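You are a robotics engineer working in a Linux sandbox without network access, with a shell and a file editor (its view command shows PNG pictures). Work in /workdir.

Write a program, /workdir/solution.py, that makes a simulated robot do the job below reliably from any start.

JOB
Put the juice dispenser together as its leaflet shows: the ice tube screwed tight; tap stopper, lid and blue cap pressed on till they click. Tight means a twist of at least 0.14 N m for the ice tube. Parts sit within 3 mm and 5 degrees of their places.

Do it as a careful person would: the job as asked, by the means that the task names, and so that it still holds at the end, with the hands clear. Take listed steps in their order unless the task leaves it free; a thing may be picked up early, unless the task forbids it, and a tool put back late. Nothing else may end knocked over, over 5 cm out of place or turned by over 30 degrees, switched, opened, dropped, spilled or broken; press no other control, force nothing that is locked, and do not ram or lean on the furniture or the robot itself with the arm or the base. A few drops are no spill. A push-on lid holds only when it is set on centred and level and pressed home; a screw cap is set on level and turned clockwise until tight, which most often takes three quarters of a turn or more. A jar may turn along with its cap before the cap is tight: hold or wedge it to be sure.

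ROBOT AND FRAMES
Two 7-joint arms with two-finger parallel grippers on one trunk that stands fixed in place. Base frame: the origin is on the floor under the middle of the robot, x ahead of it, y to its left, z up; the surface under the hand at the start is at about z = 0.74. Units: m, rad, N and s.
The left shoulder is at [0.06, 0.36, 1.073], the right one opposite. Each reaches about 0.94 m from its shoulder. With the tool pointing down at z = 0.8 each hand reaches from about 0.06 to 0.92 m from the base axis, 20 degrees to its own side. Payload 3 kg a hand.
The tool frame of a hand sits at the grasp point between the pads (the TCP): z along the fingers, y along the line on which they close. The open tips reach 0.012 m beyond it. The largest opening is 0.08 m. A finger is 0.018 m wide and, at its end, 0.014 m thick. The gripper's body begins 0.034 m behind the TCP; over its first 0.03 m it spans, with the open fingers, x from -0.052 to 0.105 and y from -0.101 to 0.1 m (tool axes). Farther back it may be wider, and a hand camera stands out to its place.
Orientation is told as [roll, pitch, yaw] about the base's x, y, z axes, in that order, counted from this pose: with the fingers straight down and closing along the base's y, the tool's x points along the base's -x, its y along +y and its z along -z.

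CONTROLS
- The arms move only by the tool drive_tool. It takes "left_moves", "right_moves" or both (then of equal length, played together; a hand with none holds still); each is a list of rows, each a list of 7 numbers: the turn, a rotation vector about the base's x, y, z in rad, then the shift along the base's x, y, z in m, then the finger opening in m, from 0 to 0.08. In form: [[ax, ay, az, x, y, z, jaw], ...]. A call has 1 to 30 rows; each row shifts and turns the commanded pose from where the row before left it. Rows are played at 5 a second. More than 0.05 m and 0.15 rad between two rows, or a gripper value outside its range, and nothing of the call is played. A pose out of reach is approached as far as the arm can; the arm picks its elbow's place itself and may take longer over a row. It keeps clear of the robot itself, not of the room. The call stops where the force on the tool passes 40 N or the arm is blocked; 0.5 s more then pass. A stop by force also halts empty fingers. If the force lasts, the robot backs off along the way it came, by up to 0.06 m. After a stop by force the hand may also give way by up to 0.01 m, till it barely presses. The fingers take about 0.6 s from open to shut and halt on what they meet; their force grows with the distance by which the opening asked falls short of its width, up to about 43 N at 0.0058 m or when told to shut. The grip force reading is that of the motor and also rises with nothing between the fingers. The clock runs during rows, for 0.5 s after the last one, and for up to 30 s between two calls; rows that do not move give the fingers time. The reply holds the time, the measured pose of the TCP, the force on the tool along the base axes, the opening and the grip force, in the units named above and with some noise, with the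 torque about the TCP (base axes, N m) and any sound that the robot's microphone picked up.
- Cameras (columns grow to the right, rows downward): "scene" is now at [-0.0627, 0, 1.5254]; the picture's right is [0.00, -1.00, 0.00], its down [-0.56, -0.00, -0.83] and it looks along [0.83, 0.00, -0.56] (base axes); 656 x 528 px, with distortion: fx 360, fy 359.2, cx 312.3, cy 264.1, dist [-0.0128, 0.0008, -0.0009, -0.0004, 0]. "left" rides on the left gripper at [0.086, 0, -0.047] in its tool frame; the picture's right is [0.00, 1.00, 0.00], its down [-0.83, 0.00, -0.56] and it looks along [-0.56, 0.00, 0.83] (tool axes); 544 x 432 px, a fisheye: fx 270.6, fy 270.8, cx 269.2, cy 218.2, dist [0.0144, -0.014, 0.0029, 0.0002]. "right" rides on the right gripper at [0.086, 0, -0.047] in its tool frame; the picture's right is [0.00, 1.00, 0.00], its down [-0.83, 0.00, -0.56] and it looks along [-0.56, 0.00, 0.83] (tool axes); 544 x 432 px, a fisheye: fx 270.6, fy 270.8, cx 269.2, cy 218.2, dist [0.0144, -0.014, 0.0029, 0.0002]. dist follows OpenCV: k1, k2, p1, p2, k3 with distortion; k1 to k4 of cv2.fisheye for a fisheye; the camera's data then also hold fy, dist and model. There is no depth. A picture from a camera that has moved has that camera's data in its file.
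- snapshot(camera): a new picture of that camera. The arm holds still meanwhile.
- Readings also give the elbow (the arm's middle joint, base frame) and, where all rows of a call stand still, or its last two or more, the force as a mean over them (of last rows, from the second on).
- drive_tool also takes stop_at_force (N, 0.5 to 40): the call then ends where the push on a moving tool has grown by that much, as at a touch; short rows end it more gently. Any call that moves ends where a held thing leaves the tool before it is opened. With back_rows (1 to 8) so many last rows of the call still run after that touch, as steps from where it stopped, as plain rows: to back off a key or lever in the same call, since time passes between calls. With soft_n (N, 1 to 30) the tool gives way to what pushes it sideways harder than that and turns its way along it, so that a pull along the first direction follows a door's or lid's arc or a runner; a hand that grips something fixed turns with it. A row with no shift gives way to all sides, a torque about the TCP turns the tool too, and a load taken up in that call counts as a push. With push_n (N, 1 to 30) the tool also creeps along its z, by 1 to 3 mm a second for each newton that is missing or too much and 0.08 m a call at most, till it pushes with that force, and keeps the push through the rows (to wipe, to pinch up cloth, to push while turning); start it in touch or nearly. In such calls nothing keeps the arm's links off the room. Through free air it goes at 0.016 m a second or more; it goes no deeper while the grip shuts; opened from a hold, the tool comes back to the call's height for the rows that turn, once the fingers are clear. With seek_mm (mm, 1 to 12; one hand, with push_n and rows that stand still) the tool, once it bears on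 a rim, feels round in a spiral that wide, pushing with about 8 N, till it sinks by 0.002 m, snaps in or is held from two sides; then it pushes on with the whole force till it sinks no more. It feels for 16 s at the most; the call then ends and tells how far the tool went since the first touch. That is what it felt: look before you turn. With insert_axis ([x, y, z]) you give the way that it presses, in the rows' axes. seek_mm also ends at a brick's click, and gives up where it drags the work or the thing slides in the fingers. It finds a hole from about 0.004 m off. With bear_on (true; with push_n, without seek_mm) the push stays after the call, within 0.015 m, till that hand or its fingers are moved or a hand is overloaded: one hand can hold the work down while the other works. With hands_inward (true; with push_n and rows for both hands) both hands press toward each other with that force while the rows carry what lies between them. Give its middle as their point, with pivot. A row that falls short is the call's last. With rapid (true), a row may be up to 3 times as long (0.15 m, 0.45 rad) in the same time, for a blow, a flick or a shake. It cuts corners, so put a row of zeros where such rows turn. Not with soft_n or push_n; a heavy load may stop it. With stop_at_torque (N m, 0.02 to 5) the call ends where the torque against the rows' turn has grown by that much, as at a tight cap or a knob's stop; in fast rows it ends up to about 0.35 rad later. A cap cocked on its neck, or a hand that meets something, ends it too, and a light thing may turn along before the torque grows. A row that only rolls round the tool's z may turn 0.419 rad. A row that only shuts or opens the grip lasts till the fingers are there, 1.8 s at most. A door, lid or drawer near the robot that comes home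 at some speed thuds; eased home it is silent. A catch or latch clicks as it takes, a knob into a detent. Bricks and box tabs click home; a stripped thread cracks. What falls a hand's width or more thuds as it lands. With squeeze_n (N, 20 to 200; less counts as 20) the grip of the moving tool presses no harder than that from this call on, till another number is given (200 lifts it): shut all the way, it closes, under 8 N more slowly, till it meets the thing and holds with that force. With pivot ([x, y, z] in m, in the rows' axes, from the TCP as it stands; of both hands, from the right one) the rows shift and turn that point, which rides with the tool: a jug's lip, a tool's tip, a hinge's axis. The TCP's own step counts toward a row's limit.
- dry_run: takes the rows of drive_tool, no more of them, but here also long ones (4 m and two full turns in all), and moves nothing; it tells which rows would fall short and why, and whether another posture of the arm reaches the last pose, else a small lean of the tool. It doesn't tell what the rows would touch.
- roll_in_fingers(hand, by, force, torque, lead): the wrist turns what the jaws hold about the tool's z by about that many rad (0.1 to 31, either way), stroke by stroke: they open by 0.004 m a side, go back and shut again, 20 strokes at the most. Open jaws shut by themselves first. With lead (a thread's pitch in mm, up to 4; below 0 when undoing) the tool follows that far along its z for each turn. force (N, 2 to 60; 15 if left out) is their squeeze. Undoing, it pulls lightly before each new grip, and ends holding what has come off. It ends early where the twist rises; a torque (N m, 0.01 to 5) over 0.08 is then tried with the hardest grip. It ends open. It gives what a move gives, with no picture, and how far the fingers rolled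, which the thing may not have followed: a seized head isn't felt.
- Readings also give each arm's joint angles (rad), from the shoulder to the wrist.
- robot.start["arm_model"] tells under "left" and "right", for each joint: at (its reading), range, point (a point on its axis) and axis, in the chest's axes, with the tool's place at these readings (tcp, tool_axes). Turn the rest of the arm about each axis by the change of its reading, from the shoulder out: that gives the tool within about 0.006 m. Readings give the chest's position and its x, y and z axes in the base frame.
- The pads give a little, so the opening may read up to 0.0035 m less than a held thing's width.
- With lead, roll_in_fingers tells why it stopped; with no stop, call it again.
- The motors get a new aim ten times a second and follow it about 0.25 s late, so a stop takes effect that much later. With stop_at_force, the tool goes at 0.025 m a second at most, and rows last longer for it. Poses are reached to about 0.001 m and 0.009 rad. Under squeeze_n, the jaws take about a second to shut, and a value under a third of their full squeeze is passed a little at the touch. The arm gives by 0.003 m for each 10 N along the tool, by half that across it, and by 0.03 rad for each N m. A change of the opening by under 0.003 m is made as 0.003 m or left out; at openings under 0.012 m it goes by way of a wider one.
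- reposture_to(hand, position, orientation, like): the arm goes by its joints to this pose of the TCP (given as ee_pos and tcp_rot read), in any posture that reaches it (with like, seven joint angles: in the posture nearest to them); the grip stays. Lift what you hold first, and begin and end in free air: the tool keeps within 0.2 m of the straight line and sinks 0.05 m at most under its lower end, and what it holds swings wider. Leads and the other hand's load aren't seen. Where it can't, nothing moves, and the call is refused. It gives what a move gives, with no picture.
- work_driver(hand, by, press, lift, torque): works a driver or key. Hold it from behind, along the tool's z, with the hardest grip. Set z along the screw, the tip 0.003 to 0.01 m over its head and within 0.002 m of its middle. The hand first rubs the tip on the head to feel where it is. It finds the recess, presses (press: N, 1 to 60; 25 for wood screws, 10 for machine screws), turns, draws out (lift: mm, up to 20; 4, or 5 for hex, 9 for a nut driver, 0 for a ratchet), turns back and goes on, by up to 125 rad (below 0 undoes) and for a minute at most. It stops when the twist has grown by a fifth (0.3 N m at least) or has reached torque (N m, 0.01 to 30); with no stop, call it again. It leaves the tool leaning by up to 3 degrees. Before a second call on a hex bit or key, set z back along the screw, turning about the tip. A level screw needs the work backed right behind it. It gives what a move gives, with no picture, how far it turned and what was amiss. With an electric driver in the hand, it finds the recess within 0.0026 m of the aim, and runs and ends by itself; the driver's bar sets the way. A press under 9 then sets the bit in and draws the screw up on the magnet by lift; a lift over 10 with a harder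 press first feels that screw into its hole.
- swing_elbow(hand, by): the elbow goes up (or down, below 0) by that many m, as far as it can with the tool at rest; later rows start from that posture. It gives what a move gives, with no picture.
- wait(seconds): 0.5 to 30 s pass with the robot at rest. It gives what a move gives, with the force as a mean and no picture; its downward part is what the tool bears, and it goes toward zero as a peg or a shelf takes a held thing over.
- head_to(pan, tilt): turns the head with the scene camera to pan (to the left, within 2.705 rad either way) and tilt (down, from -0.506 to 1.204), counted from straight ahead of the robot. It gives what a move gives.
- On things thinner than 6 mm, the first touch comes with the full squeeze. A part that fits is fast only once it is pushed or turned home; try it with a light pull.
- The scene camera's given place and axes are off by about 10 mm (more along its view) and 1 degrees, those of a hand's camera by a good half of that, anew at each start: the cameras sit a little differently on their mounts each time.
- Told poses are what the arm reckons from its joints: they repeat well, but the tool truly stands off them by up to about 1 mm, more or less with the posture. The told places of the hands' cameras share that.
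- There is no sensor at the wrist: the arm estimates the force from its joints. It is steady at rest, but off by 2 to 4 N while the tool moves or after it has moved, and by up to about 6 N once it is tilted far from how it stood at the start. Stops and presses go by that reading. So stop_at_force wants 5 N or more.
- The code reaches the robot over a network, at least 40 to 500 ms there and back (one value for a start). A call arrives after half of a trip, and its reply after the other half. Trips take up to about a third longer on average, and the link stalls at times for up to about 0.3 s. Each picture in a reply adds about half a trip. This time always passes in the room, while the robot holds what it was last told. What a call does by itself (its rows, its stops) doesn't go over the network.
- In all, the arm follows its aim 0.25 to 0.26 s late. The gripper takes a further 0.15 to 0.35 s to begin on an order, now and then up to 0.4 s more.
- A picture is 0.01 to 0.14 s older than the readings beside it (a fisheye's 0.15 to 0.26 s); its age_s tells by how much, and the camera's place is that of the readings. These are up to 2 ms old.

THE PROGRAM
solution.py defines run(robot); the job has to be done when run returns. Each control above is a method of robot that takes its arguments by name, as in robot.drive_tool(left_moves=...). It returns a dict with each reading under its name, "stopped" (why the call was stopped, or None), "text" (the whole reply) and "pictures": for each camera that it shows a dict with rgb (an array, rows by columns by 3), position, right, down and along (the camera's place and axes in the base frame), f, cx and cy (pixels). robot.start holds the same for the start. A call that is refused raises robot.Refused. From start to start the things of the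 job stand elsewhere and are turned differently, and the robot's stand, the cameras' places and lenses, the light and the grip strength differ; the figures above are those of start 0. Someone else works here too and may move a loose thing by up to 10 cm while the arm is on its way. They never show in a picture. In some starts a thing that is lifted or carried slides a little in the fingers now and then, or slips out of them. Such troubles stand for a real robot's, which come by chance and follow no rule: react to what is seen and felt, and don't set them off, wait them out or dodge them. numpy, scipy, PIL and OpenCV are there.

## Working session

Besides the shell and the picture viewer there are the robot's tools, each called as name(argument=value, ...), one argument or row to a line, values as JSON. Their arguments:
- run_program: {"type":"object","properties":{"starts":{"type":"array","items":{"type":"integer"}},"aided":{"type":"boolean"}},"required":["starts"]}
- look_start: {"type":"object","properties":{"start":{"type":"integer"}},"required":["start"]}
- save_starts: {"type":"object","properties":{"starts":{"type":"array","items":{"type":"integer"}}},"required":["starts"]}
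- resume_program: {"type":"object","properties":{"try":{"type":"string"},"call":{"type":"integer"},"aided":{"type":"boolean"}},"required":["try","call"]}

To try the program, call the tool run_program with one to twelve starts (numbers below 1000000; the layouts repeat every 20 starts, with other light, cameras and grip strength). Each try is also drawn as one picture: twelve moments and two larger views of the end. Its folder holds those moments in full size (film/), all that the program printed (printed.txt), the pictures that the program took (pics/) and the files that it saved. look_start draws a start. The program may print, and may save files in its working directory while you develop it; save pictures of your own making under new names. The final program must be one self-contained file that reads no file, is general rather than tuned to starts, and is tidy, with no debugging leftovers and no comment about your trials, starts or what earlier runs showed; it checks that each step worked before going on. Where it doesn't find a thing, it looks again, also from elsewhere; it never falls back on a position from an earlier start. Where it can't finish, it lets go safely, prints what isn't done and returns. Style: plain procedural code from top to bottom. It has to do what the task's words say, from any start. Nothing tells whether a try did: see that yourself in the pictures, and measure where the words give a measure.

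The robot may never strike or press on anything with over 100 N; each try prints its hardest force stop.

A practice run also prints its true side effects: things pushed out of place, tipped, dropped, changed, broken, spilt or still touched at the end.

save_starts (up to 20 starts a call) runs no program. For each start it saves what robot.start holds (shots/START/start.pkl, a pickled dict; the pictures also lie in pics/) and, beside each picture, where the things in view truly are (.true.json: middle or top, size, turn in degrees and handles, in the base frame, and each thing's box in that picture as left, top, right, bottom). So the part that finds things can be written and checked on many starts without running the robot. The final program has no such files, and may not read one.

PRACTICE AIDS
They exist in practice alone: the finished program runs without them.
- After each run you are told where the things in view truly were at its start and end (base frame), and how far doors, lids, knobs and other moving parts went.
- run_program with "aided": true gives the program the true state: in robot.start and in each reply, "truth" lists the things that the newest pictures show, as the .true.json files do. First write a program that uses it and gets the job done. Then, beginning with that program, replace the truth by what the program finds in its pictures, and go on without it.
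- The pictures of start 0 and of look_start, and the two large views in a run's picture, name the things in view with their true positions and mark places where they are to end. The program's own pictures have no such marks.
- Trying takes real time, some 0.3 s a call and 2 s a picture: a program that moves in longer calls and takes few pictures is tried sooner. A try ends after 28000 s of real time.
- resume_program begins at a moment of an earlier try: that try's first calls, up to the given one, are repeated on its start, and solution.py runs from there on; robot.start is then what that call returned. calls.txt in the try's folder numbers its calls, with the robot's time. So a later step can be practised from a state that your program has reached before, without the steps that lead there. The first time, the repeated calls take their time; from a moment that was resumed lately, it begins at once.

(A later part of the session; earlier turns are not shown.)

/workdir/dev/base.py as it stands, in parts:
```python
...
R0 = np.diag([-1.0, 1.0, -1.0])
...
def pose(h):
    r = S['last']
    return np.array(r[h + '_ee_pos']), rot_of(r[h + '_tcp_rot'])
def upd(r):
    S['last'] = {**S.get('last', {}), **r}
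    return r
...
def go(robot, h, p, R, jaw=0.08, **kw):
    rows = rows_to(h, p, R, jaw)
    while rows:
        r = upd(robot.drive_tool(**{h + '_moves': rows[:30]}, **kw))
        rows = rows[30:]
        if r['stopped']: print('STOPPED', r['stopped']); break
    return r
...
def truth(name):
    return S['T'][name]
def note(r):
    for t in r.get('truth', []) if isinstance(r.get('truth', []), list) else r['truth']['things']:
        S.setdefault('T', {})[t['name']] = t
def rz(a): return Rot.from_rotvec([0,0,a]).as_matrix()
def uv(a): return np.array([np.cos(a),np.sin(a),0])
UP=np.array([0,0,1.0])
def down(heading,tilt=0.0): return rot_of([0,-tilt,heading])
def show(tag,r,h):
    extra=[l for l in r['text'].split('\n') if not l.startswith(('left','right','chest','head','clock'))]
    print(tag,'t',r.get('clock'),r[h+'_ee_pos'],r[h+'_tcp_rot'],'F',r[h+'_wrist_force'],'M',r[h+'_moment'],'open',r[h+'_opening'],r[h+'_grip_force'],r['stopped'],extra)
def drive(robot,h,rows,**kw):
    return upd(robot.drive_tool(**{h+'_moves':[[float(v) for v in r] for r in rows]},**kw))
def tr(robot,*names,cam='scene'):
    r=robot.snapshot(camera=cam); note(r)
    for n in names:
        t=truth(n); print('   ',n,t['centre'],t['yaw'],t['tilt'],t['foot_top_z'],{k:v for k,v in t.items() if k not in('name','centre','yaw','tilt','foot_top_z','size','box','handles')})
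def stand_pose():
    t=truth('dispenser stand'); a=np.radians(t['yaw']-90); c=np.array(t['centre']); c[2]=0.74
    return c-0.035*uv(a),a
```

run_program(
  starts=[1],
  aided=true,
)

```text
start 1: the program ran to its end; ended at 19 s after 20 calls; force stops 3, the hardest at 42 N; side effects: none; picture: runs/007_start1/film.png
truly, at the start (base frame, m): dispenser stand middle [0.493, 0.116, 0.808], turned 63.0 degrees; drip cup middle [0.406, -0.119, 0.754], turned -89.0 degrees; drip grid middle [0.41, -0.214, 0.773], turned -89.0 degrees; dispenser tank middle [0.497, 0.427, 0.811], turned -81.0 degrees; tap stopper middle [0.477, -0.177, 0.759], turned -89.0 degrees; ice tube middle [0.578, 0.318, 0.828], turned -81.0 degrees; dispenser lid middle [0.564, -0.132, 0.759], turned -89.0 degrees; ice tube cap middle [0.529, -0.256, 0.753], turned -89.0 degrees; dispenser leaflet middle [0.783, 0.066, 0.873], turned -89.0 degrees; dispenser parts tray middle [0.498, -0.181, 0.754], turned -89.0 degrees; ripe mango bottle middle [0.585, -0.56, 0.814], turned -40.0 degrees; dispenser tank tray middle [0.482, 0.384, 0.747], turned -81.0 degrees; green mango bottle middle [0.745, -0.56, 0.814], turned 10.0 degrees; green mango bottle middle [0.585, -0.645, 0.814], turned -15.0 degrees
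truly, at the end (base frame, m): dispenser stand middle [0.498, 0.124, 0.808], turned 31.0 degrees; drip cup middle [0.406, -0.119, 0.754], turned -89.0 degrees; drip grid middle [0.41, -0.214, 0.773], turned -89.0 degrees; dispenser tank middle [0.497, 0.427, 0.811], turned -81.0 degrees; tap stopper middle [0.477, -0.177, 0.759], turned -89.0 degrees; ice tube middle [0.578, 0.318, 0.828], turned -81.0 degrees; dispenser lid middle [0.564, -0.132, 0.759], turned -89.0 degrees; ice tube cap middle [0.529, -0.256, 0.753], turned -89.0 degrees; dispenser tank tray middle [0.482, 0.384, 0.747], turned -81.0 degrees; ripe mango bottle middle [0.585, -0.56, 0.814], turned -40.0 degrees; dispenser leaflet middle [0.783, 0.066, 0.873], turned -89.0 degrees; green mango bottle middle [0.585, -0.645, 0.814], turned -15.0 degrees; dispenser parts tray middle [0.498, -0.181, 0.754], turned -89.0 degrees; green mango bottle middle [0.745, -0.56, 0.814], turned 10.0 degrees
0.0059 40.3 None []
wait t 10.3 [0.4032, 0.1454, 0.8759] [0.007, 0.005, 1.328] F [0.9, -0.9, -9.5] M [0.05, 0.43, -0.3] open 0.0059 40.6 None []
    dispenser stand [0.488, 0.118, 0.817] 64.0 5 [0.738, 0.896] {}
lower t 11.8 [0.4031, 0.1452, 0.8594] [-0.002, 0.003, 1.33] F [-1.6, -0.6, 0.0] M [-0.12, 0.07, -0.01] open 0.0058 40.4 None []
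    dispenser stand [0.492, 0.117, 0.808] 64.0 0 [0.74, 0.877] {}
turn t 14.1 [0.434, 0.192, 0.8571] [-0.004, -0.002, 0.78] F [-1.0, 0.9, 0.2] M [-0.1, 0.25, 0.37] open 0.0062 39.9 stopped in row 8 (left hand): the force on the tool passed its limit at 40 N (the readings are from after the stop); the commanded pose is now the measured one ['stops so far: 1, the hardest at 40 N', 'stopped in row 8 (left hand): the force on the tool passed its limit at 40 N (the readings are from after the stop); the commanded pose is now the measured one']
    dispenser stand [0.5, 0.125, 0.808] 37.0 0 [0.74, 0.877] {}
turn t 15.1 [0.4355, 0.1934, 0.8571] [-0.003, -0.002, 0.773] F [1.8, 0.7, -1.6] M [-0.11, 0.05, 0.32] open 0.0061 39.8 stopped in row 2 (left hand): the force on the tool passed its limit at 40 N (the readings are from after the stop); the commanded pose is now the measured one ['stops so far: 2, the hardest at 40 N', 'stopped in row 2 (left hand): the force on the tool passed its limit at 40 N (the readings are from after the stop); the commanded pose is now the measured one']
    dispenser stand [0.5, 0.125, 0.808] 36.0 0 [0.74, 0.877] {}
turn t 16.2 [0.4395, 0.1979, 0.8571] [-0.002, 0.0, 0.715] F [-0.8, 3.9, -1.3] M [0.01, 0.16, 0.41] open 0.0058 40.0 stopped in row 3 (left hand): the force on the tool passed its limit at 42 N (the readings are from after the stop); the commanded pose is now the measured one ['stops so far: 3, the hardest at 42 N', 'stopped in row 3 (left hand): the force on the tool passed its limit at 42 N (the readings are from after the stop); the commanded pose is now the measured one']
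    dispenser stand [0.498, 0.124, 0.808] 31.0 0 [0.74, 0.877] {}
open t 17.9 [0.4395, 0.1979, 0.8572] [-0.004, 0.0, 0.715] F [1.5, -0.7, -1.8] M [0.0, 0.2, 0.04] open 0.0298 0.1 None ['stops so far: 3, the hardest at 42 N']
up t 19.1 [0.4393, 0.1969, 0.9765] [-0.004, 0.0, 0.715] F [0.6, -0.4, -2.4] M [0.09, 0.06, -0.09] open 0.0298 0.0 None ['stops so far: 3, the hardest at 42 N']
    dispenser stand [0.498, 0.124, 0.808] 31.0 0 [0.74, 0.877] {}
    dispenser parts tray [0.498, -0.181, 0.754] -89.0 0 [0.74, 0.768] {}
```

```bash
cd /workdir; head -8 runs/007_start1/printed.txt | cut -c1-250; cat dev/base.py > solution.py; cat >> solution.py <<'E'
def run(robot):
    upd(robot.start); note(robot.start); h='left'
    go(robot,'right',[0.45,-0.4,1.1],R0)
    c,a=stand_pose(); print(c,np.degrees(a))
    turn=(np.pi-a+np.pi)%(2*np.pi)-np.pi
    hd=a+np.pi/2
    g=c+0.060*uv(a+np.pi/2)
    hd=a+np.pi
    hd=a-np.pi+2*np.pi*(a<0)
    g=c+0.060*uv(a+np.radians(35)); hd=a+np.radians(35)+np.pi/2
    show('above',go(robot,h,g+0.2*UP,down(hd),0.03),h)
    show('down',go(robot,h,g+0.1175*UP,down(hd),0.03),h)
    show('wait',upd(robot.wait(seconds=0.5)),h)
    show('shut',drive(robot,h,[[0,0,0,0,0,0,0]]),h)
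    tr(robot,'dispenser stand',cam=h)
    for k in range(3):
        show('lift',drive(robot,h,[[0,0,0,0,0,0.005,0]]*3),h)
        show('wait',upd(robot.wait(seconds=1)),h)
        tr(robot,'dispenser stand',cam=h)
    mid=c+0.035*uv(a)
    for k in range(3):
        p,R=pose(h); pv=mid-p; pv[2]=0
        show('turn',drive(robot,h,[[0,0,turn/30,0,0,0,0]]*10,pivot=list(map(float,pv))),h)
        tr(robot,'dispenser stand')
    show('lower',drive(robot,h,[[0,0,0,0,0,-0.005,0]]*9),h)
    tr(robot,'dispenser stand')
    show('open',drive(robot,h,[[0,0,0,0,0,0,0.03]]),h)
    show('up',drive(robot,h,[[0,0,0,0,0,0.04,0.03]]*3),h)
    tr(robot,'dispenser stand','dispenser parts tray')
E
```

```text
[0.46181477 0.13188967 0.74      ] -27.0
above t 4.0 [0.4034, 0.1463, 0.94] [0.002, -0.003, 1.339] F [1.7, 0.3, -1.4] M [0.02, 0.17, -0.02] open 0.035 0.1 None []
down t 5.0 [0.4032, 0.1455, 0.8586] [0.002, 0.004, 1.33] F [0.8, 0.2, 0.9] M [0.09, 0.25, 0.04] open 0.035 0.1 None []
wait t 6.1 [0.4032, 0.1455, 0.8586] [0.0, 0.005, 1.328] F [1.0, 0.0, 0.6] M [0.1, 0.27, 0.04] open 0.035 0.1 None []
shut t 7.3 [0.4035, 0.1453, 0.8588] [-0.002, 0.005, 1.328] F [2.4, -0.3, 1.3] M [0.11, 0.17, -0.06] open 0.0058 40.7 None []
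    dispenser stand [0.493, 0.117, 0.808] 63.0 0 [0.74, 0.877] {}
lift t 8.8 [0.4031, 0.1455, 0.8757] [0.009, 0.004, 1.33] F [1.8, -0.7, -10.3] M [0.1, 0.44, -0.25] open 0.0059 40.3 None []
wait t 10.3 [0.4032, 0.1454, 0.8759] [0.007, 0.005, 1.328] F [0.9, -0.9, -9.5] M [0.05, 0.43, -0.3] open 0.0059 40.6 None []
```

run_program(
  starts=[1],
  aided=true,
)

```text
start 1: the program ran to its end; ended at 32 s after 26 calls; force stops 1, the hardest at 46 N; side effects: none; picture: runs/008_start1/film.png
truly, at the start (base frame, m): dispenser stand middle [0.493, 0.116, 0.808], turned 63.0 degrees; drip cup middle [0.406, -0.119, 0.754], turned -89.0 degrees; drip grid middle [0.41, -0.214, 0.773], turned -89.0 degrees; dispenser tank middle [0.497, 0.427, 0.811], turned -81.0 degrees; tap stopper middle [0.477, -0.177, 0.759], turned -89.0 degrees; ice tube middle [0.578, 0.318, 0.828], turned -81.0 degrees; dispenser lid middle [0.564, -0.132, 0.759], turned -89.0 degrees; ice tube cap middle [0.529, -0.256, 0.753], turned -89.0 degrees; dispenser leaflet middle [0.783, 0.066, 0.873], turned -89.0 degrees; dispenser parts tray middle [0.498, -0.181, 0.754], turned -89.0 degrees; ripe mango bottle middle [0.585, -0.56, 0.814], turned -40.0 degrees; dispenser tank tray middle [0.482, 0.384, 0.747], turned -81.0 degrees; green mango bottle middle [0.745, -0.56, 0.814], turned 10.0 degrees; green mango bottle middle [0.585, -0.645, 0.814], turned -15.0 degrees
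truly, at the end (base frame, m): dispenser stand middle [0.463, 0.111, 0.808], turned -87.0 degrees; drip cup middle [0.406, -0.119, 0.754], turned -89.0 degrees; drip grid middle [0.41, -0.214, 0.773], turned -89.0 degrees; dispenser tank middle [0.497, 0.427, 0.811], turned -81.0 degrees; tap stopper middle [0.477, -0.177, 0.759], turned -89.0 degrees; ice tube middle [0.578, 0.318, 0.828], turned -81.0 degrees; dispenser lid middle [0.564, -0.132, 0.759], turned -89.0 degrees; ice tube cap middle [0.529, -0.256, 0.753], turned -89.0 degrees; dispenser leaflet middle [0.783, 0.066, 0.873], turned -89.0 degrees; ripe mango bottle middle [0.585, -0.56, 0.814], turned -40.0 degrees; dispenser parts tray middle [0.498, -0.181, 0.754], turned -89.0 degrees; dispenser tank tray middle [0.482, 0.384, 0.747], turned -81.0 degrees; green mango bottle middle [0.585, -0.645, 0.814], turned -15.0 degrees; green mango bottle middle [0.745, -0.56, 0.814], turned 10.0 degrees
0, 1.703] F [0.3, -1.3, -9.3] M [0.13, 0.03, -0.11] open 0.0059 39.9 None []
wait t 12.7 [0.5215, 0.1407, 0.8695] [-0.01, 0.0, 1.703] F [0.3, -1.4, -9.2] M [0.11, 0.05, -0.11] open 0.0058 39.6 None []
    dispenser stand [0.499, 0.117, 0.817] 64.0 6 [0.737, 0.898] {}
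lift t 14.0 [0.5214, 0.1403, 0.8851] [-0.01, 0.0, 1.703] F [1.4, -0.4, -10.6] M [0.0, 0.05, 0.0] open 0.0066 40.4 None []
wait t 15.6 [0.5215, 0.1404, 0.8853] [-0.01, 0.0, 1.703] F [1.6, -0.4, -10.2] M [0.03, 0.02, 0.0] open 0.0066 40.3 None []
    dispenser stand [0.505, 0.117, 0.829] 65.0 14 [0.733, 0.925] {}
lift t 16.9 [0.5219, 0.1404, 0.9026] [-0.009, -0.002, 1.702] F [1.3, -0.3, -11.0] M [0.11, 0.02, -0.04] open 0.007 39.8 None []
wait t 18.5 [0.521, 0.1404, 0.903] [-0.009, 0.0, 1.703] F [2.0, -0.7, -10.8] M [0.14, 0.04, -0.03] open 0.007 40.0 None []
    dispenser stand [0.513, 0.119, 0.843] 66.0 24 [0.731, 0.956] {}
turn t 21.2 [0.5301, 0.1096, 0.9027] [-0.002, -0.002, 0.821] F [2.7, -0.9, -8.5] M [-0.01, 0.19, 0.06] open 0.007 39.5 None []
    dispenser stand [0.507, 0.1, 0.844] 16.0 25 [0.732, 0.956] {}
turn t 23.9 [0.511, 0.0826, 0.9031] [-0.004, 0.007, -0.07] F [-0.4, -0.8, -7.9] M [0.07, 0.05, 0.02] open 0.0067 39.9 None []
    dispenser stand [0.487, 0.095, 0.844] -35.0 25 [0.732, 0.956] {}
turn t 26.6 [0.478, 0.0811, 0.9039] [-0.009, 0.003, -0.965] F [1.1, -0.9, -8.7] M [0.07, 0.16, 0.02] open 0.0064 39.9 None []
    dispenser stand [0.471, 0.108, 0.845] -86.0 26 [0.733, 0.957] {}
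lower t 29.1 [0.4735, 0.078, 0.8757] [-0.019, 0.007, -0.956] F [-0.8, 0.9, -4.2] M [0.05, 0.39, 0.08] open 0.0059 40.5 stopped in row 9 (left hand): the force on the tool passed its limit at 46 N (the readings are from after the stop); the commanded pose is now the measured one ['stops so far: 1, the hardest at 46 N', 'stopped in row 9 (left hand): the force on the tool passed its limit at 46 N (the readings are from after the stop); the commanded pose is now the measured one']
    dispenser stand [0.478, 0.113, 0.822] -88.0 10 [0.737, 0.907] {}
open t 30.8 [0.474, 0.078, 0.8761] [-0.023, 0.009, -0.955] F [1.9, -0.1, -1.9] M [-0.08, 0.33, -0.09] open 0.0298 0.1 None ['stops so far: 1, the hardest at 46 N']
up t 31.9 [0.4749, 0.078, 0.9953] [-0.012, 0.005, -0.963] F [0.4, -1.3, -2.1] M [0.04, 0.12, 0.02] open 0.0298 0.1 None ['stops so far: 1, the hardest at 46 N']
    dispenser stand [0.463, 0.111, 0.808] -87.0 0 [0.74, 0.877] {}
    dispenser parts tray [0.498, -0.181, 0.754] -89.0 0 [0.74, 0.768] {}
```

```bash
cd /workdir; head -12 $(ls -d runs/* | tail -1)/printed.txt | cut -c1-250
```

```text
[0.46181477 0.13188967 0.74      ] -27.0
above t 6.7 [0.5205, 0.1401, 0.9407] [0.002, -0.004, 1.717] F [1.3, 0.5, -1.4] M [0.11, 0.14, -0.03] open 0.0301 0.0 None []
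down t 7.6 [0.5214, 0.1403, 0.8575] [-0.004, 0.002, 1.704] F [0.1, 0.9, -0.6] M [-0.13, 0.13, 0.02] open 0.0301 0.1 None []
wait t 8.7 [0.5213, 0.1402, 0.8575] [-0.004, 0.002, 1.704] F [-0.3, 0.8, -0.5] M [-0.13, 0.11, 0.01] open 0.0301 0.0 None []
shut t 9.9 [0.5207, 0.1408, 0.8576] [0.0, 0.004, 1.698] F [-2.9, 1.6, 0.3] M [-0.14, 0.22, -0.13] open 0.0056 39.3 None []
    dispenser stand [0.493, 0.117, 0.808] 63.0 0 [0.74, 0.877] {}
lift t 11.2 [0.5214, 0.1407, 0.8694] [-0.01, 0.0, 1.703] F [0.3, -1.3, -9.3] M [0.13, 0.03, -0.11] open 0.0059 39.9 None []
wait t 12.7 [0.5215, 0.1407, 0.8695] [-0.01, 0.0, 1.703] F [0.3, -1.4, -9.2] M [0.11, 0.05, -0.11] open 0.0058 39.6 None []
    dispenser stand [0.499, 0.117, 0.817] 64.0 6 [0.737, 0.898] {}
lift t 14.0 [0.5214, 0.1403, 0.8851] [-0.01, 0.0, 1.703] F [1.4, -0.4, -10.6] M [0.0, 0.05, 0.0] open 0.0066 40.4 None []
wait t 15.6 [0.5215, 0.1404, 0.8853] [-0.01, 0.0, 1.703] F [1.6, -0.4, -10.2] M [0.03, 0.02, 0.0] open 0.0066 40.3 None []
    dispenser stand [0.505, 0.117, 0.829] 65.0 14 [0.733, 0.925] {}
```

```bash
cd /workdir; cat > dev/aided.py <<'E'
Z=0.74
def fine(robot,h,p,R,jaw):
    go(robot,h,p,R,jaw)
    for k in range(2):
        e=np.asarray(p)-pose(h)[0]
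        print('      err',(e*1000).round(1),(Rot.from_matrix(R@pose(h)[1].T).as_rotvec()*1000).round())
        if np.linalg.norm(e)<0.0004: break
        go(robot,h,p,R,jaw)
def top(name):
    t=truth(name); return np.array([*t['centre'][:2],t['foot_top_z'][1]])
def snap(robot,h): note(upd(robot.snapshot(camera=h)))
def turn_stand(robot):
    h='left'; c,a=stand_pose(); turn=(np.pi-a+np.pi)%(2*np.pi)-np.pi
    hd=-turn if turn>0 else -np.pi-turn
    g=c+0.069*uv(a)
    go(robot,h,pose(h)[0],down(hd/2),0.05)
    go(robot,h,g+0.22*UP,down(hd),0.05); snap(robot,h)
    fine(robot,h,g+0.129*UP,down(hd),0.05)
    show('shut',drive(robot,h,[[0,0,0,0,0,0,0]]),h); snap(robot,h)
    show('lift',drive(robot,h,[[0,0,0,0,0,0.004,0]]*3+[[0]*7]*2),h)
    tr(robot,'dispenser stand')
    mid=c+0.035*uv(a); p,R=pose(h); pv=mid-p; pv[2]=0
    show('turn',drive(robot,h,[[0,0,turn/30,0,0,0,0]]*30,pivot=list(map(float,pv))),h)
    tr(robot,'dispenser stand')
    show('lower',drive(robot,h,[[0,0,0,0,0,-0.004,0]]*3),h)
    show('open',drive(robot,h,[[0,0,0,0,0,0,0.05]]),h)
    show('up',drive(robot,h,[[0,0,0,0,0,0.04,0.05]]*4),h)
    tr(robot,'dispenser stand')
    go(robot,h,[0.4,0.4,1.1],down((hd+turn)/2)); go(robot,h,[0.4,0.5,1.1],R0)
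def pick(robot,h,g,R,jaw,sq):
    go(robot,h,[g[0],g[1],max(g[2]+0.1,pose(h)[0][2])],R,jaw)
    go(robot,h,g+0.06*UP,R,jaw); snap(robot,h)
    fine(robot,h,g,R,jaw); snap(robot,h)
    show('shut',drive(robot,h,[[0]*7],squeeze_n=sq),h)
    show('lift',go(robot,h,g+0.06*UP,R,0),h); snap(robot,h)
def touch(robot,h,d,f=6):
    n=int(np.ceil(d/0.002))
    r=drive(robot,h,[[0,0,0,0,0,-d/n,0]]*n,stop_at_force=f); show('touch',r,h); return r
def press(robot,h,f,n=10,jaw=0,**kw):
    r=drive(robot,h,[[0,0,0,0,0,0,jaw]]*n,push_n=f,insert_axis=[0,0,-1],**kw); show('press',r,h); return r
def in_ring(robot,name,dz,seat):
    h='right'; th=np.radians(22)
    pick(robot,h,top(name)+dz*UP,down(0,th),0.08,20); tr(robot,name,cam=h)
    c,a=stand_pose(); R=down(a-np.pi*np.sign(a),th); g=c+0.097*uv(a)+(seat+dz)*UP
    go(robot,h,g+0.03*uv(a)+0.035*UP,R,0); snap(robot,h)
    fine(robot,h,g+0.012*UP,R,0); tr(robot,name,cam=h)
    touch(robot,h,0.016); tr(robot,name,cam=h)
    show('open',drive(robot,h,[[0,0,0,0,0,0,0.078]]),h)
    go(robot,h,g+0.03*uv(a)+0.03*UP,R); go(robot,h,g+0.03*uv(a)+0.1*UP,R); tr(robot,name,'dispenser stand',cam=h)
def tank(robot):
    h='left'; t=truth('dispenser tank'); b=np.radians(t['yaw']-90); k=np.array([*t['centre'][:2],0.744])-0.0235*uv(b)
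    hd=b-np.pi*np.sign(b); R=down(hd)@Rot.from_rotvec([0.052,0,0]).as_matrix(); print(R[:,2], 'should lean to the axis')
    off=0.0597*uv(hd+np.pi/2)+0.122*UP
    pick(robot,h,k+off,R,0.03,200); tr(robot,'dispenser tank',cam=h)
    go(robot,h,k+off+0.2*UP,R,0)
    c,a=stand_pose(); Q=rz(a-b); g=c+0.104*UP+Q@off
    go(robot,h,g+0.1*UP,Q@R,0); go(robot,h,g+0.045*UP,Q@R,0); tr(robot,'dispenser tank','dispenser stand',cam=h)
    fine(robot,h,g+0.03*UP,Q@R,0)
    touch(robot,h,0.036); tr(robot,'dispenser tank','dispenser stand',cam=h)
    show('open',drive(robot,h,[[0,0,0,0,0,0,0.03]]),h)
    go(robot,h,g+0.08*UP,Q@R,0.03); tr(robot,'dispenser tank','dispenser stand',cam=h)
    go(robot,h,[0.4,0.5,1.1],R0)
def stopper(robot):
    h='right'; th=np.radians(18); name='tap stopper'
    pick(robot,h,top(name)-0.001*UP,down(0,th),0.05,200); tr(robot,name,cam=h)
    c,a=stand_pose(); R=down(a-np.pi*np.sign(a),th); g=c+0.097*uv(a)+0.1555*UP
    p,_=pose(h); go(robot,h,[p[0],p[1],0.94],R,0)
    go(robot,h,g+0.04*uv(a)+0.045*UP,R,0); snap(robot,h)
    fine(robot,h,g+0.022*UP,R,0); tr(robot,name,cam=h)
    touch(robot,h,0.024); tr(robot,name,cam=h)
    press(robot,h,28,15); tr(robot,name,'dispenser tank',cam=h)
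    show('open',drive(robot,h,[[0,0,0,0,0,0,0.05]]),h)
    go(robot,h,g+0.03*uv(a)+0.05*UP,R); tr(robot,name,'dispenser tank',cam=h)
    go(robot,h,[0.4,-0.3,1.0],R0)
def tube(robot):
    h='left'; name='ice tube'; R=R0
    pick(robot,h,top(name)-0.012*UP,R,0.07,200); tr(robot,name,cam=h)
    c,a=stand_pose(); g=c+(0.108+0.156)*UP
    p,_=pose(h); go(robot,h,[p[0],p[1],g[2]+0.16],R,0); go(robot,h,g+0.16*UP,R,0); snap(robot,h)
    fine(robot,h,g+0.02*UP,R,0); tr(robot,name,cam=h)
    touch(robot,h,0.022); tr(robot,name,cam=h)
def run(robot):
    upd(robot.start); note(robot.start)
    go(robot,'right',[0.45,-0.3,1.05],R0)
    turn_stand(robot)
    in_ring(robot,'drip cup',0.002,0.032)
    in_ring(robot,'drip grid',0.006,0.036)
    go(robot,'right',[0.4,-0.3,0.95],R0)
    tank(robot); stopper(robot); tube(robot)
E
cat dev/base.py dev/aided.py > solution.py
```

```text
(no output)
```

run_program(
  starts=[1],
  aided=true,
)

```text
start 1: the program ran to its end; ended at 138 s after 135 calls; force stops 0; side effects: jd tube is still touched; picture: runs/009_start1/film.png
truly, at the start (base frame, m): dispenser stand middle [0.493, 0.116, 0.808], turned 63.0 degrees; drip cup middle [0.406, -0.119, 0.754], turned -89.0 degrees; drip grid middle [0.41, -0.214, 0.773], turned -89.0 degrees; dispenser tank middle [0.497, 0.427, 0.811], turned -81.0 degrees; tap stopper middle [0.477, -0.177, 0.759], turned -89.0 degrees; ice tube middle [0.578, 0.318, 0.828], turned -81.0 degrees; dispenser lid middle [0.564, -0.132, 0.759], turned -89.0 degrees; ice tube cap middle [0.529, -0.256, 0.753], turned -89.0 degrees; dispenser leaflet middle [0.783, 0.066, 0.873], turned -89.0 degrees; dispenser parts tray middle [0.498, -0.181, 0.754], turned -89.0 degrees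; ripe mango bottle middle [0.585, -0.56, 0.814], turned -40.0 degrees; dispenser tank tray middle [0.482, 0.384, 0.747], turned -81.0 degrees; green mango bottle middle [0.745, -0.56, 0.814], turned 10.0 degrees; green mango bottle middle [0.585, -0.645, 0.814], turned -15.0 degrees
truly, at the end (base frame, m): dispenser stand middle [0.493, 0.119, 0.808], turned -88.0 degrees; drip cup middle [0.43, 0.117, 0.762], turned -90.0 degrees; drip grid middle [0.43, 0.116, 0.771], turned -90.0 degrees; dispenser tank middle [0.505, 0.12, 0.913], turned -90.0 degrees; tap stopper middle [0.431, 0.119, 0.882], turned -86.0 degrees; ice tube middle [0.528, 0.12, 0.938], turned -81.0 degrees; dispenser lid middle [0.564, -0.132, 0.759], turned -89.0 degrees; ice tube cap middle [0.529, -0.256, 0.753], turned -89.0 degrees; dispenser parts tray middle [0.498, -0.181, 0.754], turned -89.0 degrees; dispenser leaflet middle [0.783, 0.066, 0.873], turned -89.0 degrees; ripe mango bottle middle [0.585, -0.56, 0.814], turned -40.0 degrees; dispenser tank tray middle [0.482, 0.384, 0.747], turned -81.0 degrees; green mango bottle middle [0.585, -0.645, 0.814], turned -15.0 degrees
02, -0.307, -0.002] F [-0.2, 0.6, -0.3] M [0.12, -0.17, 0.0] open 0.0267 40.5 None []
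lift t 99.3 [0.4763, -0.1772, 0.8333] [0.003, -0.316, 0.005] F [0.5, 0.1, -1.8] M [0.05, -0.12, 0.17] open 0.0267 40.0 None []
    tap stopper [0.477, -0.177, 0.82] -88.0 1 [0.804, 0.835] {}
      err [ 1.  -1.7 -0.1] [-2. -5.  1.]
      err [-1.2  0.6 -0.2] [-3.  4.  1.]
    tap stopper [0.431, 0.118, 0.903] -87.0 1 [0.887, 0.918] {}
touch t 110.0 [0.4303, 0.1179, 0.8983] [-0.007, -0.309, 0.037] F [0.5, -1.3, 3.3] M [0.26, -0.16, 0.12] open 0.0267 40.1 stopped in row 12 (right hand): the force on the tool changed by as much as was asked; the commanded pose now lies on the row's line, as far along as the tool got ["stopped in row 12 (right hand): the force on the tool changed by as much as was asked; the commanded pose now lies on the row's line, as far along as the tool got"]
    tap stopper [0.431, 0.118, 0.884] -87.0 1 [0.868, 0.899] {}
press t 113.7 [0.4279, 0.1194, 0.8942] [-0.007, -0.346, 0.04] F [-3.7, -4.7, 27.5] M [0.11, -0.91, 0.12] open 0.0267 40.3 None ['heard: snap']
    tap stopper [0.429, 0.119, 0.88] -86.0 4 [0.863, 0.896] {}
    dispenser tank [0.501, 0.119, 0.914] -90.0 4 [0.841, 0.988] {}
open t 115.8 [0.4279, 0.1192, 0.8949] [-0.005, -0.346, 0.04] F [-0.3, 0.0, 1.1] M [0.3, -0.1, 0.17] open 0.0498 0.1 None []
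    tap stopper [0.431, 0.119, 0.882] -86.0 0 [0.867, 0.898] {}
    dispenser tank [0.505, 0.119, 0.912] -90.0 0 [0.845, 0.98] {}
      err [ 0.3 -0.7  0.3] [-0. -5.  2.]
      err [0.3 0.5 0. ] [-2.  4.  2.]
shut t 127.9 [0.5783, 0.3177, 0.8998] [0.0, 0.002, 0.002] F [0.3, -0.9, -0.4] M [0.15, 0.07, -0.05] open 0.0395 39.7 None []
lift t 128.9 [0.5784, 0.319, 0.9602] [0.0, 0.002, 0.002] F [2.1, 0.1, -0.9] M [-0.04, 0.12, -0.13] open 0.0395 40.2 None []
    ice tube [0.578, 0.318, 0.889] -81.0 0 [0.804, 0.973] {}
      err [-0.1  0.5 -0.6] [4. 5. 5.]
      err [ 0.1 -0.4 -0.7] [-5.  2. -3.]
    ice tube [0.528, 0.12, 0.952] -82.0 0 [0.868, 1.036] {}
touch t 137.7 [0.5283, 0.1205, 1.0099] [-0.003, 0.005, -0.005] F [0.7, -2.4, -1.6] M [0.18, 0.13, 0.01] open 0.0395 39.4 stopped in row 8 (left hand): the force on the tool changed by as much as was asked; the commanded pose now lies on the row's line, as far along as the tool got ["stopped in row 8 (left hand): the force on the tool changed by as much as was asked; the commanded pose now lies on the row's line, as far along as the tool got"]
    ice tube [0.528, 0.12, 0.938] -81.0 0 [0.854, 1.022] {}
```

```bash
cd /workdir; cat $(ls -d runs/* | tail -1)/printed.txt | cut -c1-260 | sed 's/ None \[\]//; s/ {}//'
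```

```text
      err [-0.4  0.1  0.2] [ 6. -4. -7.]
      err [-0.5  0.2 -0.1] [3. 4. 2.]
shut t 8.5 [0.5229, 0.1005, 0.8688] [0.0, 0.007, -0.475] F [3.3, -0.1, -0.6] M [-0.03, 0.54, -0.18] open 0.029 40.0
lift t 10.2 [0.5223, 0.1003, 0.878] [0.0, 0.0, -0.473] F [1.7, 2.1, -10.4] M [-0.18, 0.13, -0.21] open 0.029 40.2
    dispenser stand [0.496, 0.114, 0.814] 63.0 4 [0.739, 0.89]
turn t 16.9 [0.4603, 0.1175, 0.8818] [-0.002, 0.003, -3.136] F [-0.6, 1.3, -5.2] M [0.26, 0.15, 0.24] open 0.0294 39.8
    dispenser stand [0.488, 0.12, 0.816] -86.0 5 [0.738, 0.894]
lower t 18.2 [0.4588, 0.1171, 0.8743] [0.0, 0.012, -3.138] F [-7.4, 4.2, 5.0] M [-0.25, 0.11, 0.31] open 0.0291 40.2
open t 19.8 [0.4592, 0.1171, 0.8741] [0.0, 0.01, -3.136] F [-0.2, -0.2, -0.8] M [-0.02, 0.01, 0.13] open 0.0502 0.0
up t 21.2 [0.4599, 0.1169, 1.0291] [0.003, 0.007, 3.14] F [2.2, -1.0, -1.0] M [0.13, 0.23, -0.01] open 0.0502 0.1
    dispenser stand [0.487, 0.118, 0.808] -88.0 0 [0.74, 0.877]
      err [-1.  -0.3 -0.2] [-2.  4. -3.]
      err [ 0.2  0.2 -0.1] [-0. -5.  5.]
shut t 34.9 [0.4058, -0.1191, 0.7661] [0.0, -0.379, -0.005] F [0.6, 0.3, -0.2] M [0.18, 0.02, 0.12] open 0.0571 18.9
lift t 35.9 [0.4058, -0.1188, 0.8256] [-0.005, -0.381, 0.009] F [1.9, 0.2, -1.1] M [0.3, 0.25, 0.07] open 0.0571 19.2
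    drip cup [0.406, -0.119, 0.813] -88.0 0 [0.803, 0.824]
      err [ 0.9 -0.7 -1. ] [-2.  6.  3.]
      err [ 0.3 -0.4 -1.1] [-0.  5. -3.]
    drip cup [0.426, 0.116, 0.773] -86.0 1 [0.763, 0.784]
touch t 41.5 [0.426, 0.1154, 0.7847] [-0.005, -0.382, 0.045] F [0.1, 0.2, 0.4] M [0.25, 0.01, -0.01] open 0.0571 18.8 stopped in row 2 (right hand): the force on the tool changed by as much as was asked; the commanded pose now lies on the row's line, as far al
    drip cup [0.426, 0.115, 0.773] -86.0 0 [0.763, 0.783]
open t 42.6 [0.4257, 0.1148, 0.7854] [0.002, -0.377, 0.035] F [-2.1, 0.8, 0.5] M [0.19, -0.2, 0.3] open 0.0781 0.0
    drip cup [0.427, 0.115, 0.765] -86.0 7 [0.752, 0.779]
    dispenser stand [0.492, 0.118, 0.808] -88.0 0 [0.74, 0.877]
      err [ 0.6 -0.8 -0.8] [-2.  4. -1.]
      err [0.6 0.6 0.3] [-2.  0. -1.]
shut t 52.9 [0.4106, -0.2146, 0.7856] [-0.002, -0.377, -0.002] F [0.1, -0.6, 1.2] M [0.26, 0.0, 0.1] open 0.057 18.9
lift t 53.9 [0.4107, -0.2143, 0.8443] [0.002, -0.384, -0.002] F [0.4, -0.7, -0.9] M [0.31, -0.12, 0.1] open 0.057 19.1
    drip grid [0.41, -0.213, 0.833] -88.0 1 [0.827, 0.839]
      err [ 1.8 -0.2  0.2] [-3.  9. -3.]
      err [ 0.7  0.  -0.7] [-2.  5. -4.]
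    drip grid [0.429, 0.117, 0.783] -87.0 1 [0.777, 0.789]
touch t 60.9 [0.4285, 0.1168, 0.793] [0.002, -0.394, 0.031] F [0.3, 0.7, 0.3] M [0.09, -0.03, 0.18] open 0.057 18.9 stopped in row 3 (right hand): the force on the tool changed by as much as was asked; the commanded pose now lies on the row's line, as far alon
    drip grid [0.429, 0.117, 0.781] -87.0 1 [0.775, 0.787]
open t 62.9 [0.4284, 0.118, 0.7927] [0.002, -0.394, 0.031] F [0.9, 0.0, 0.4] M [0.15, -0.08, 0.19] open 0.0779 0.0
    drip grid [0.43, 0.116, 0.771] -90.0 0 [0.766, 0.777]
    dispenser stand [0.493, 0.119, 0.808] -88.0 0 [0.74, 0.877]
[ 0.00813093 -0.05133665 -0.9986483 ] should lean to the axis
      err [-0.2  0.3  0.5] [-3. -0. -5.]
      err [ 0.1 -1.2 -0.5] [-1.  2.  4.]
shut t 74.6 [0.5108, 0.4895, 0.8662] [-0.055, -0.002, 0.159] F [0.0, -0.6, 1.7] M [-0.13, 0.08, -0.05] open 0.0034 40.0
lift t 75.6 [0.5103, 0.4889, 0.9248] [-0.047, 0.007, 0.161] F [0.6, -1.6, -5.8] M [0.18, -0.01, -0.05] open 0.0035 40.1
    dispenser tank [0.497, 0.427, 0.87] -81.0 1 [0.801, 0.939]
    dispenser tank [0.505, 0.12, 0.956] -88.0 1 [0.887, 1.024]
    dispenser stand [0.493, 0.119, 0.808] -88.0 0 [0.74, 0.877]
      err [-0.3 -0.3 -0.1] [-3. -2. -7.]
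      err [ 0.1 -0.3  0.4] [2. 0. 3.]
touch t 86.5 [0.5262, 0.1796, 0.9676] [-0.058, 0.0, 0.033] F [0.5, -0.3, -2.1] M [0.17, 0.01, -0.04] open 0.0035 40.2 stopped in row 17 (left hand): the force on the tool changed by as much as was asked; the commanded pose now lies on the row's line, as far al
    dispenser tank [0.505, 0.119, 0.913] -88.0 0 [0.845, 0.98]
    dispenser stand [0.493, 0.119, 0.808] -88.0 0 [0.74, 0.877]
open t 87.8 [0.5261, 0.1796, 0.9675] [-0.049, 0.001, 0.033] F [1.4, -0.6, -2.0] M [0.14, 0.18, -0.04] open 0.0306 0.2
    dispenser tank [0.505, 0.119, 0.912] -88.0 0 [0.845, 0.98]
    dispenser stand [0.493, 0.119, 0.808] -88.0 0 [0.74, 0.877]
      err [-0.1 -0.3  0.5] [-4.  2.  1.]
      err [-0.4  0.8 -1. ] [6. 4. 2.]
shut t 98.4 [0.4774, -0.1767, 0.774] [0.002, -0.307, -0.002] F [-0.2, 0.6, -0.3] M [0.12, -0.17, 0.0] open 0.0267 40.5
lift t 99.3 [0.4763, -0.1772, 0.8333] [0.003, -0.316, 0.005] F [0.5, 0.1, -1.8] M [0.05, -0.12, 0.17] open 0.0267 40.0
    tap stopper [0.477, -0.177, 0.82] -88.0 1 [0.804, 0.835]
      err [ 1.  -1.7 -0.1] [-2. -5.  1.]
      err [-1.2  0.6 -0.2] [-3.  4.  1.]
    tap stopper [0.431, 0.118, 0.903] -87.0 1 [0.887, 0.918]
touch t 110.0 [0.4303, 0.1179, 0.8983] [-0.007, -0.309, 0.037] F [0.5, -1.3, 3.3] M [0.26, -0.16, 0.12] open 0.0267 40.1 stopped in row 12 (right hand): the force on the tool changed by as much as was asked; the commanded pose now lies on the row's line, as fa
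    tap stopper [0.431, 0.118, 0.884] -87.0 1 [0.868, 0.899]
press t 113.7 [0.4279, 0.1194, 0.8942] [-0.007, -0.346, 0.04] F [-3.7, -4.7, 27.5] M [0.11, -0.91, 0.12] open 0.0267 40.3 None ['heard: snap']
    tap stopper [0.429, 0.119, 0.88] -86.0 4 [0.863, 0.896]
    dispenser tank [0.501, 0.119, 0.914] -90.0 4 [0.841, 0.988]
open t 115.8 [0.4279, 0.1192, 0.8949] [-0.005, -0.346, 0.04] F [-0.3, 0.0, 1.1] M [0.3, -0.1, 0.17] open 0.0498 0.1
    tap stopper [0.431, 0.119, 0.882] -86.0 0 [0.867, 0.898]
    dispenser tank [0.505, 0.119, 0.912] -90.0 0 [0.845, 0.98]
      err [ 0.3 -0.7  0.3] [-0. -5.  2.]
      err [0.3 0.5 0. ] [-2.  4.  2.]
shut t 127.9 [0.5783, 0.3177, 0.8998] [0.0, 0.002, 0.002] F [0.3, -0.9, -0.4] M [0.15, 0.07, -0.05] open 0.0395 39.7
lift t 128.9 [0.5784, 0.319, 0.9602] [0.0, 0.002, 0.002] F [2.1, 0.1, -0.9] M [-0.04, 0.12, -0.13] open 0.0395 40.2
    ice tube [0.578, 0.318, 0.889] -81.0 0 [0.804, 0.973]
      err [-0.1  0.5 -0.6] [4. 5. 5.]
      err [ 0.1 -0.4 -0.7] [-5.  2. -3.]
    ice tube [0.528, 0.12, 0.952] -82.0 0 [0.868, 1.036]
touch t 137.7 [0.5283, 0.1205, 1.0099] [-0.003, 0.005, -0.005] F [0.7, -2.4, -1.6] M [0.18, 0.13, 0.01] open 0.0395 39.4 stopped in row 8 (left hand): the force on the tool changed by as much as was asked; the commanded pose now lies on the row's line, as far 
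    ice tube [0.528, 0.12, 0.938] -81.0 0 [0.854, 1.022]
```

```bash
cd /workdir; python3 - <<'E'
s=open('dev/base.py').read()
s=s.replace("""    print(tag,'t',r.get('clock'),r[h+'_ee_pos'],r[h+'_tcp_rot'],'F',r[h+'_wrist_force'],'M',r[h+'_moment'],'open',r[h+'_opening'],r[h+'_grip_force'],r['stopped'],extra)""",
"""    print(tag,r[h+'_ee_pos'],r[h+'_tcp_rot'],'F',r[h+'_wrist_force'],'M',r[h+'_moment'],r[h+'_opening'],r[h+'_grip_force'],' | '.join(e.split('; the commanded')[0] for e in extra))""")
open('dev/base.py','w').write(s)
E
cat dev/base.py dev/aided.py > solution.py; cat >> solution.py <<'E'
def run(robot):
    upd(robot.start); note(robot.start); h='left'
    tr(robot,'ice tube')
    show('push',press(robot,h,6,5),h)
    for k in range(3):
        r=upd(robot.roll_in_fingers(hand=h,by=3.0,force=20,torque=0.25,lead=2)); show('roll',r,h); print([k for k in r if not k.startswith(('left','right'))])
        tr(robot,'ice tube','dispenser tank','dispenser stand')
    r=upd(robot.roll_in_fingers(hand=h,by=12.0,force=20,torque=0.25,lead=2)); show('roll',r,h)
    tr(robot,'ice tube','dispenser tank','dispenser stand')
    p,R=pose(h); go(robot,h,p,R,0.07); go(robot,h,p+0.08*UP,R,0.07); snap(robot,h); go(robot,h,[0.4,0.5,1.12],R0)
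    h='right'; name='dispenser lid'; R=down(0.5)
    pick(robot,h,top(name)+0.001*UP,R,0.08,200); tr(robot,name,cam=h)
    c,a=stand_pose(); g=c+0.260*UP; p,_=pose(h); go(robot,h,[p[0],p[1],g[2]+0.07],R,0); go(robot,h,g+0.06*UP,R,0); snap(robot,h)
    fine(robot,h,g+0.055*UP,R,0); tr(robot,name,cam=h)
    touch(robot,h,0.058); tr(robot,name,cam=h)
    press(robot,h,28,15); tr(robot,name,'dispenser tank',cam=h)
    show('open',drive(robot,h,[[0,0,0,0,0,0,0.08]]),h)
    go(robot,h,g+0.08*UP,R); tr(robot,name,cam=h); go(robot,h,[0.5,-0.2,1.08],R)
    name='ice tube cap'
    pick(robot,h,top(name)-0.003*UP,R,0.08,200); tr(robot,name,cam=h)
    g=c+0.275*UP; p,_=pose(h); go(robot,h,[p[0],p[1],g[2]+0.06],R,0); go(robot,h,g+0.04*UP,R,0); snap(robot,h)
    fine(robot,h,g+0.025*UP,R,0); tr(robot,name,cam=h)
    touch(robot,h,0.03); tr(robot,name,cam=h)
    press(robot,h,28,15); tr(robot,name,'ice tube',cam=h)
    show('open',drive(robot,h,[[0,0,0,0,0,0,0.08]]),h)
    go(robot,h,g+0.08*UP,R); tr(robot,name,cam=h); go(robot,h,[0.5,-0.2,1.08],R)
E
tail -3 runs/009_start1/calls.txt
```

```text
133 135.4 s snapshot
134 137.7 s drive_tool
135 137.8 s snapshot
```

resume_program(
  try="009_start1",
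  call=134,
  aided=true,
)

```text
start 1: the program ran to its end; ended at 288 s after 64 calls; force stops 0; side effects: none; picture: runs/010_start1/film.png
truly, at the start (base frame, m): dispenser stand middle [0.493, 0.116, 0.808], turned 63.0 degrees; drip cup middle [0.406, -0.119, 0.754], turned -89.0 degrees; drip grid middle [0.41, -0.214, 0.773], turned -89.0 degrees; dispenser tank middle [0.497, 0.427, 0.811], turned -81.0 degrees; tap stopper middle [0.477, -0.177, 0.759], turned -89.0 degrees; ice tube middle [0.578, 0.318, 0.828], turned -81.0 degrees; dispenser lid middle [0.564, -0.132, 0.759], turned -89.0 degrees; ice tube cap middle [0.529, -0.256, 0.753], turned -89.0 degrees; dispenser leaflet middle [0.783, 0.066, 0.873], turned -89.0 degrees; dispenser parts tray middle [0.498, -0.181, 0.754], turned -89.0 degrees; ripe mango bottle middle [0.585, -0.56, 0.814], turned -40.0 degrees; dispenser tank tray middle [0.482, 0.384, 0.747], turned -81.0 degrees; green mango bottle middle [0.745, -0.56, 0.814], turned 10.0 degrees; green mango bottle middle [0.585, -0.645, 0.814], turned -15.0 degrees
truly, at the end (base frame, m): dispenser stand middle [0.493, 0.119, 0.808], turned -88.0 degrees; drip cup middle [0.43, 0.117, 0.762], turned -90.0 degrees; drip grid middle [0.43, 0.116, 0.771], turned -90.0 degrees; dispenser tank middle [0.505, 0.12, 0.912], turned -88.0 degrees; tap stopper middle [0.432, 0.117, 0.882], turned -84.0 degrees; ice tube middle [0.529, 0.121, 0.934], turned -79.0 degrees; dispenser lid middle [0.529, 0.121, 0.986], turned -89.0 degrees; ice tube cap middle [0.529, 0.121, 1.016], turned -89.0 degrees; dispenser parts tray middle [0.489, -0.167, 0.754], turned -89.0 degrees; dispenser tank tray middle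 [0.482, 0.384, 0.747], turned -81.0 degrees
ube [0.528, 0.12, 0.934] -78.0 0 [0.85, 1.018] {}
    dispenser tank [0.505, 0.119, 0.912] -87.0 0 [0.845, 0.98] {}
    dispenser stand [0.493, 0.119, 0.808] -88.0 0 [0.74, 0.877] {}
      err [ 0.1 -0.1  0.3] [-1. -3.  3.]
shut [0.5639, -0.132, 0.7749] [0.002, 0.0, 0.497] F [-0.3, 0.2, -0.4] M [0.15, -0.14, 0.09] 0.0552 39.7 
lift [0.5641, -0.1328, 0.8354] [0.002, 0.002, 0.496] F [0.0, 1.6, -1.9] M [-0.02, 0.1, 0.07] 0.0552 40.4 
    dispenser lid [0.564, -0.132, 0.82] -89.0 0 [0.805, 0.835] {}
      err [ 0.9 -0.2  0.1] [-2. -0.  6.]
      err [-0.5  0.7 -0.7] [-1. -9. -2.]
    dispenser lid [0.529, 0.121, 1.039] -88.0 0 [1.024, 1.054] {}
touch [0.5277, 0.1203, 1.003] [0.002, -0.002, 0.503] F [-0.1, 1.9, 1.6] M [-0.19, 0.08, 0.08] 0.0552 40.1 stopped in row 28 (right hand): the force on the tool changed by as much as was asked
    dispenser lid [0.528, 0.121, 0.987] -88.0 0 [0.972, 1.002] {}
press [0.528, 0.121, 1.0016] [0.002, -0.01, 0.503] F [-2.7, -5.0, 28.0] M [-0.07, 0.03, 0.17] 0.0552 39.9 heard: snap
    dispenser lid [0.529, 0.121, 0.986] -88.0 0 [0.971, 1.001] {}
    dispenser tank [0.506, 0.12, 0.912] -87.0 0 [0.845, 0.98] {}
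open [0.5284, 0.1206, 1.0017] [0.002, -0.012, 0.503] F [0.5, 2.0, 1.2] M [-0.21, 0.23, 0.12] 0.08 0.1 
    dispenser lid [0.529, 0.121, 0.986] -88.0 0 [0.971, 1.001] {}
      err [-1.   0.1 -5.2] [17. 14.  6.]
      err [-0.8  0.1 -4.6] [21.  9.  2.]
shut [0.5327, -0.2589, 0.7637] [-0.01, -0.01, 0.505] F [6.0, -8.3, 38.8] M [-1.44, -0.79, 0.19] 0.0486 39.5 
lift [0.5242, -0.2526, 0.8036] [0.056, 0.007, 0.503] F [1.1, 0.2, -1.2] M [0.08, 0.02, 0.12] 0.0486 39.5 
    ice tube cap [0.523, -0.252, 0.793] -89.0 5 [0.782, 0.805] {}
      err [-0.3 -0.6  0.7] [ 0.  0. -1.]
      err [ 0.5 -0.3 -0.1] [ 2.  1. -1.]
    ice tube cap [0.528, 0.119, 1.03] -89.0 1 [1.02, 1.04] {}
touch [0.5285, 0.12, 1.0277] [0.007, -0.002, 0.501] F [0.4, 1.6, 0.8] M [0.04, 0.07, 0.04] 0.0486 39.4 stopped in row 9 (right hand): the force on the tool changed by as much as was asked
    ice tube cap [0.528, 0.12, 1.017] -89.0 2 [1.007, 1.027] {}
press [0.5288, 0.1204, 1.0251] [0.005, -0.009, 0.499] F [1.2, -0.1, 27.7] M [-0.14, 0.07, 0.12] 0.0486 39.3 heard: snap
    ice tube cap [0.528, 0.12, 1.016] -89.0 0 [1.007, 1.025] {}
    ice tube [0.528, 0.12, 0.934] -78.0 0 [0.85, 1.018] {}
open [0.5292, 0.1202, 1.0251] [0.004, -0.007, 0.499] F [-0.3, 1.6, -1.6] M [-0.16, -0.02, 0.16] 0.0795 0.0 
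    ice tube cap [0.529, 0.121, 1.016] -89.0 0 [1.007, 1.025] {}
```

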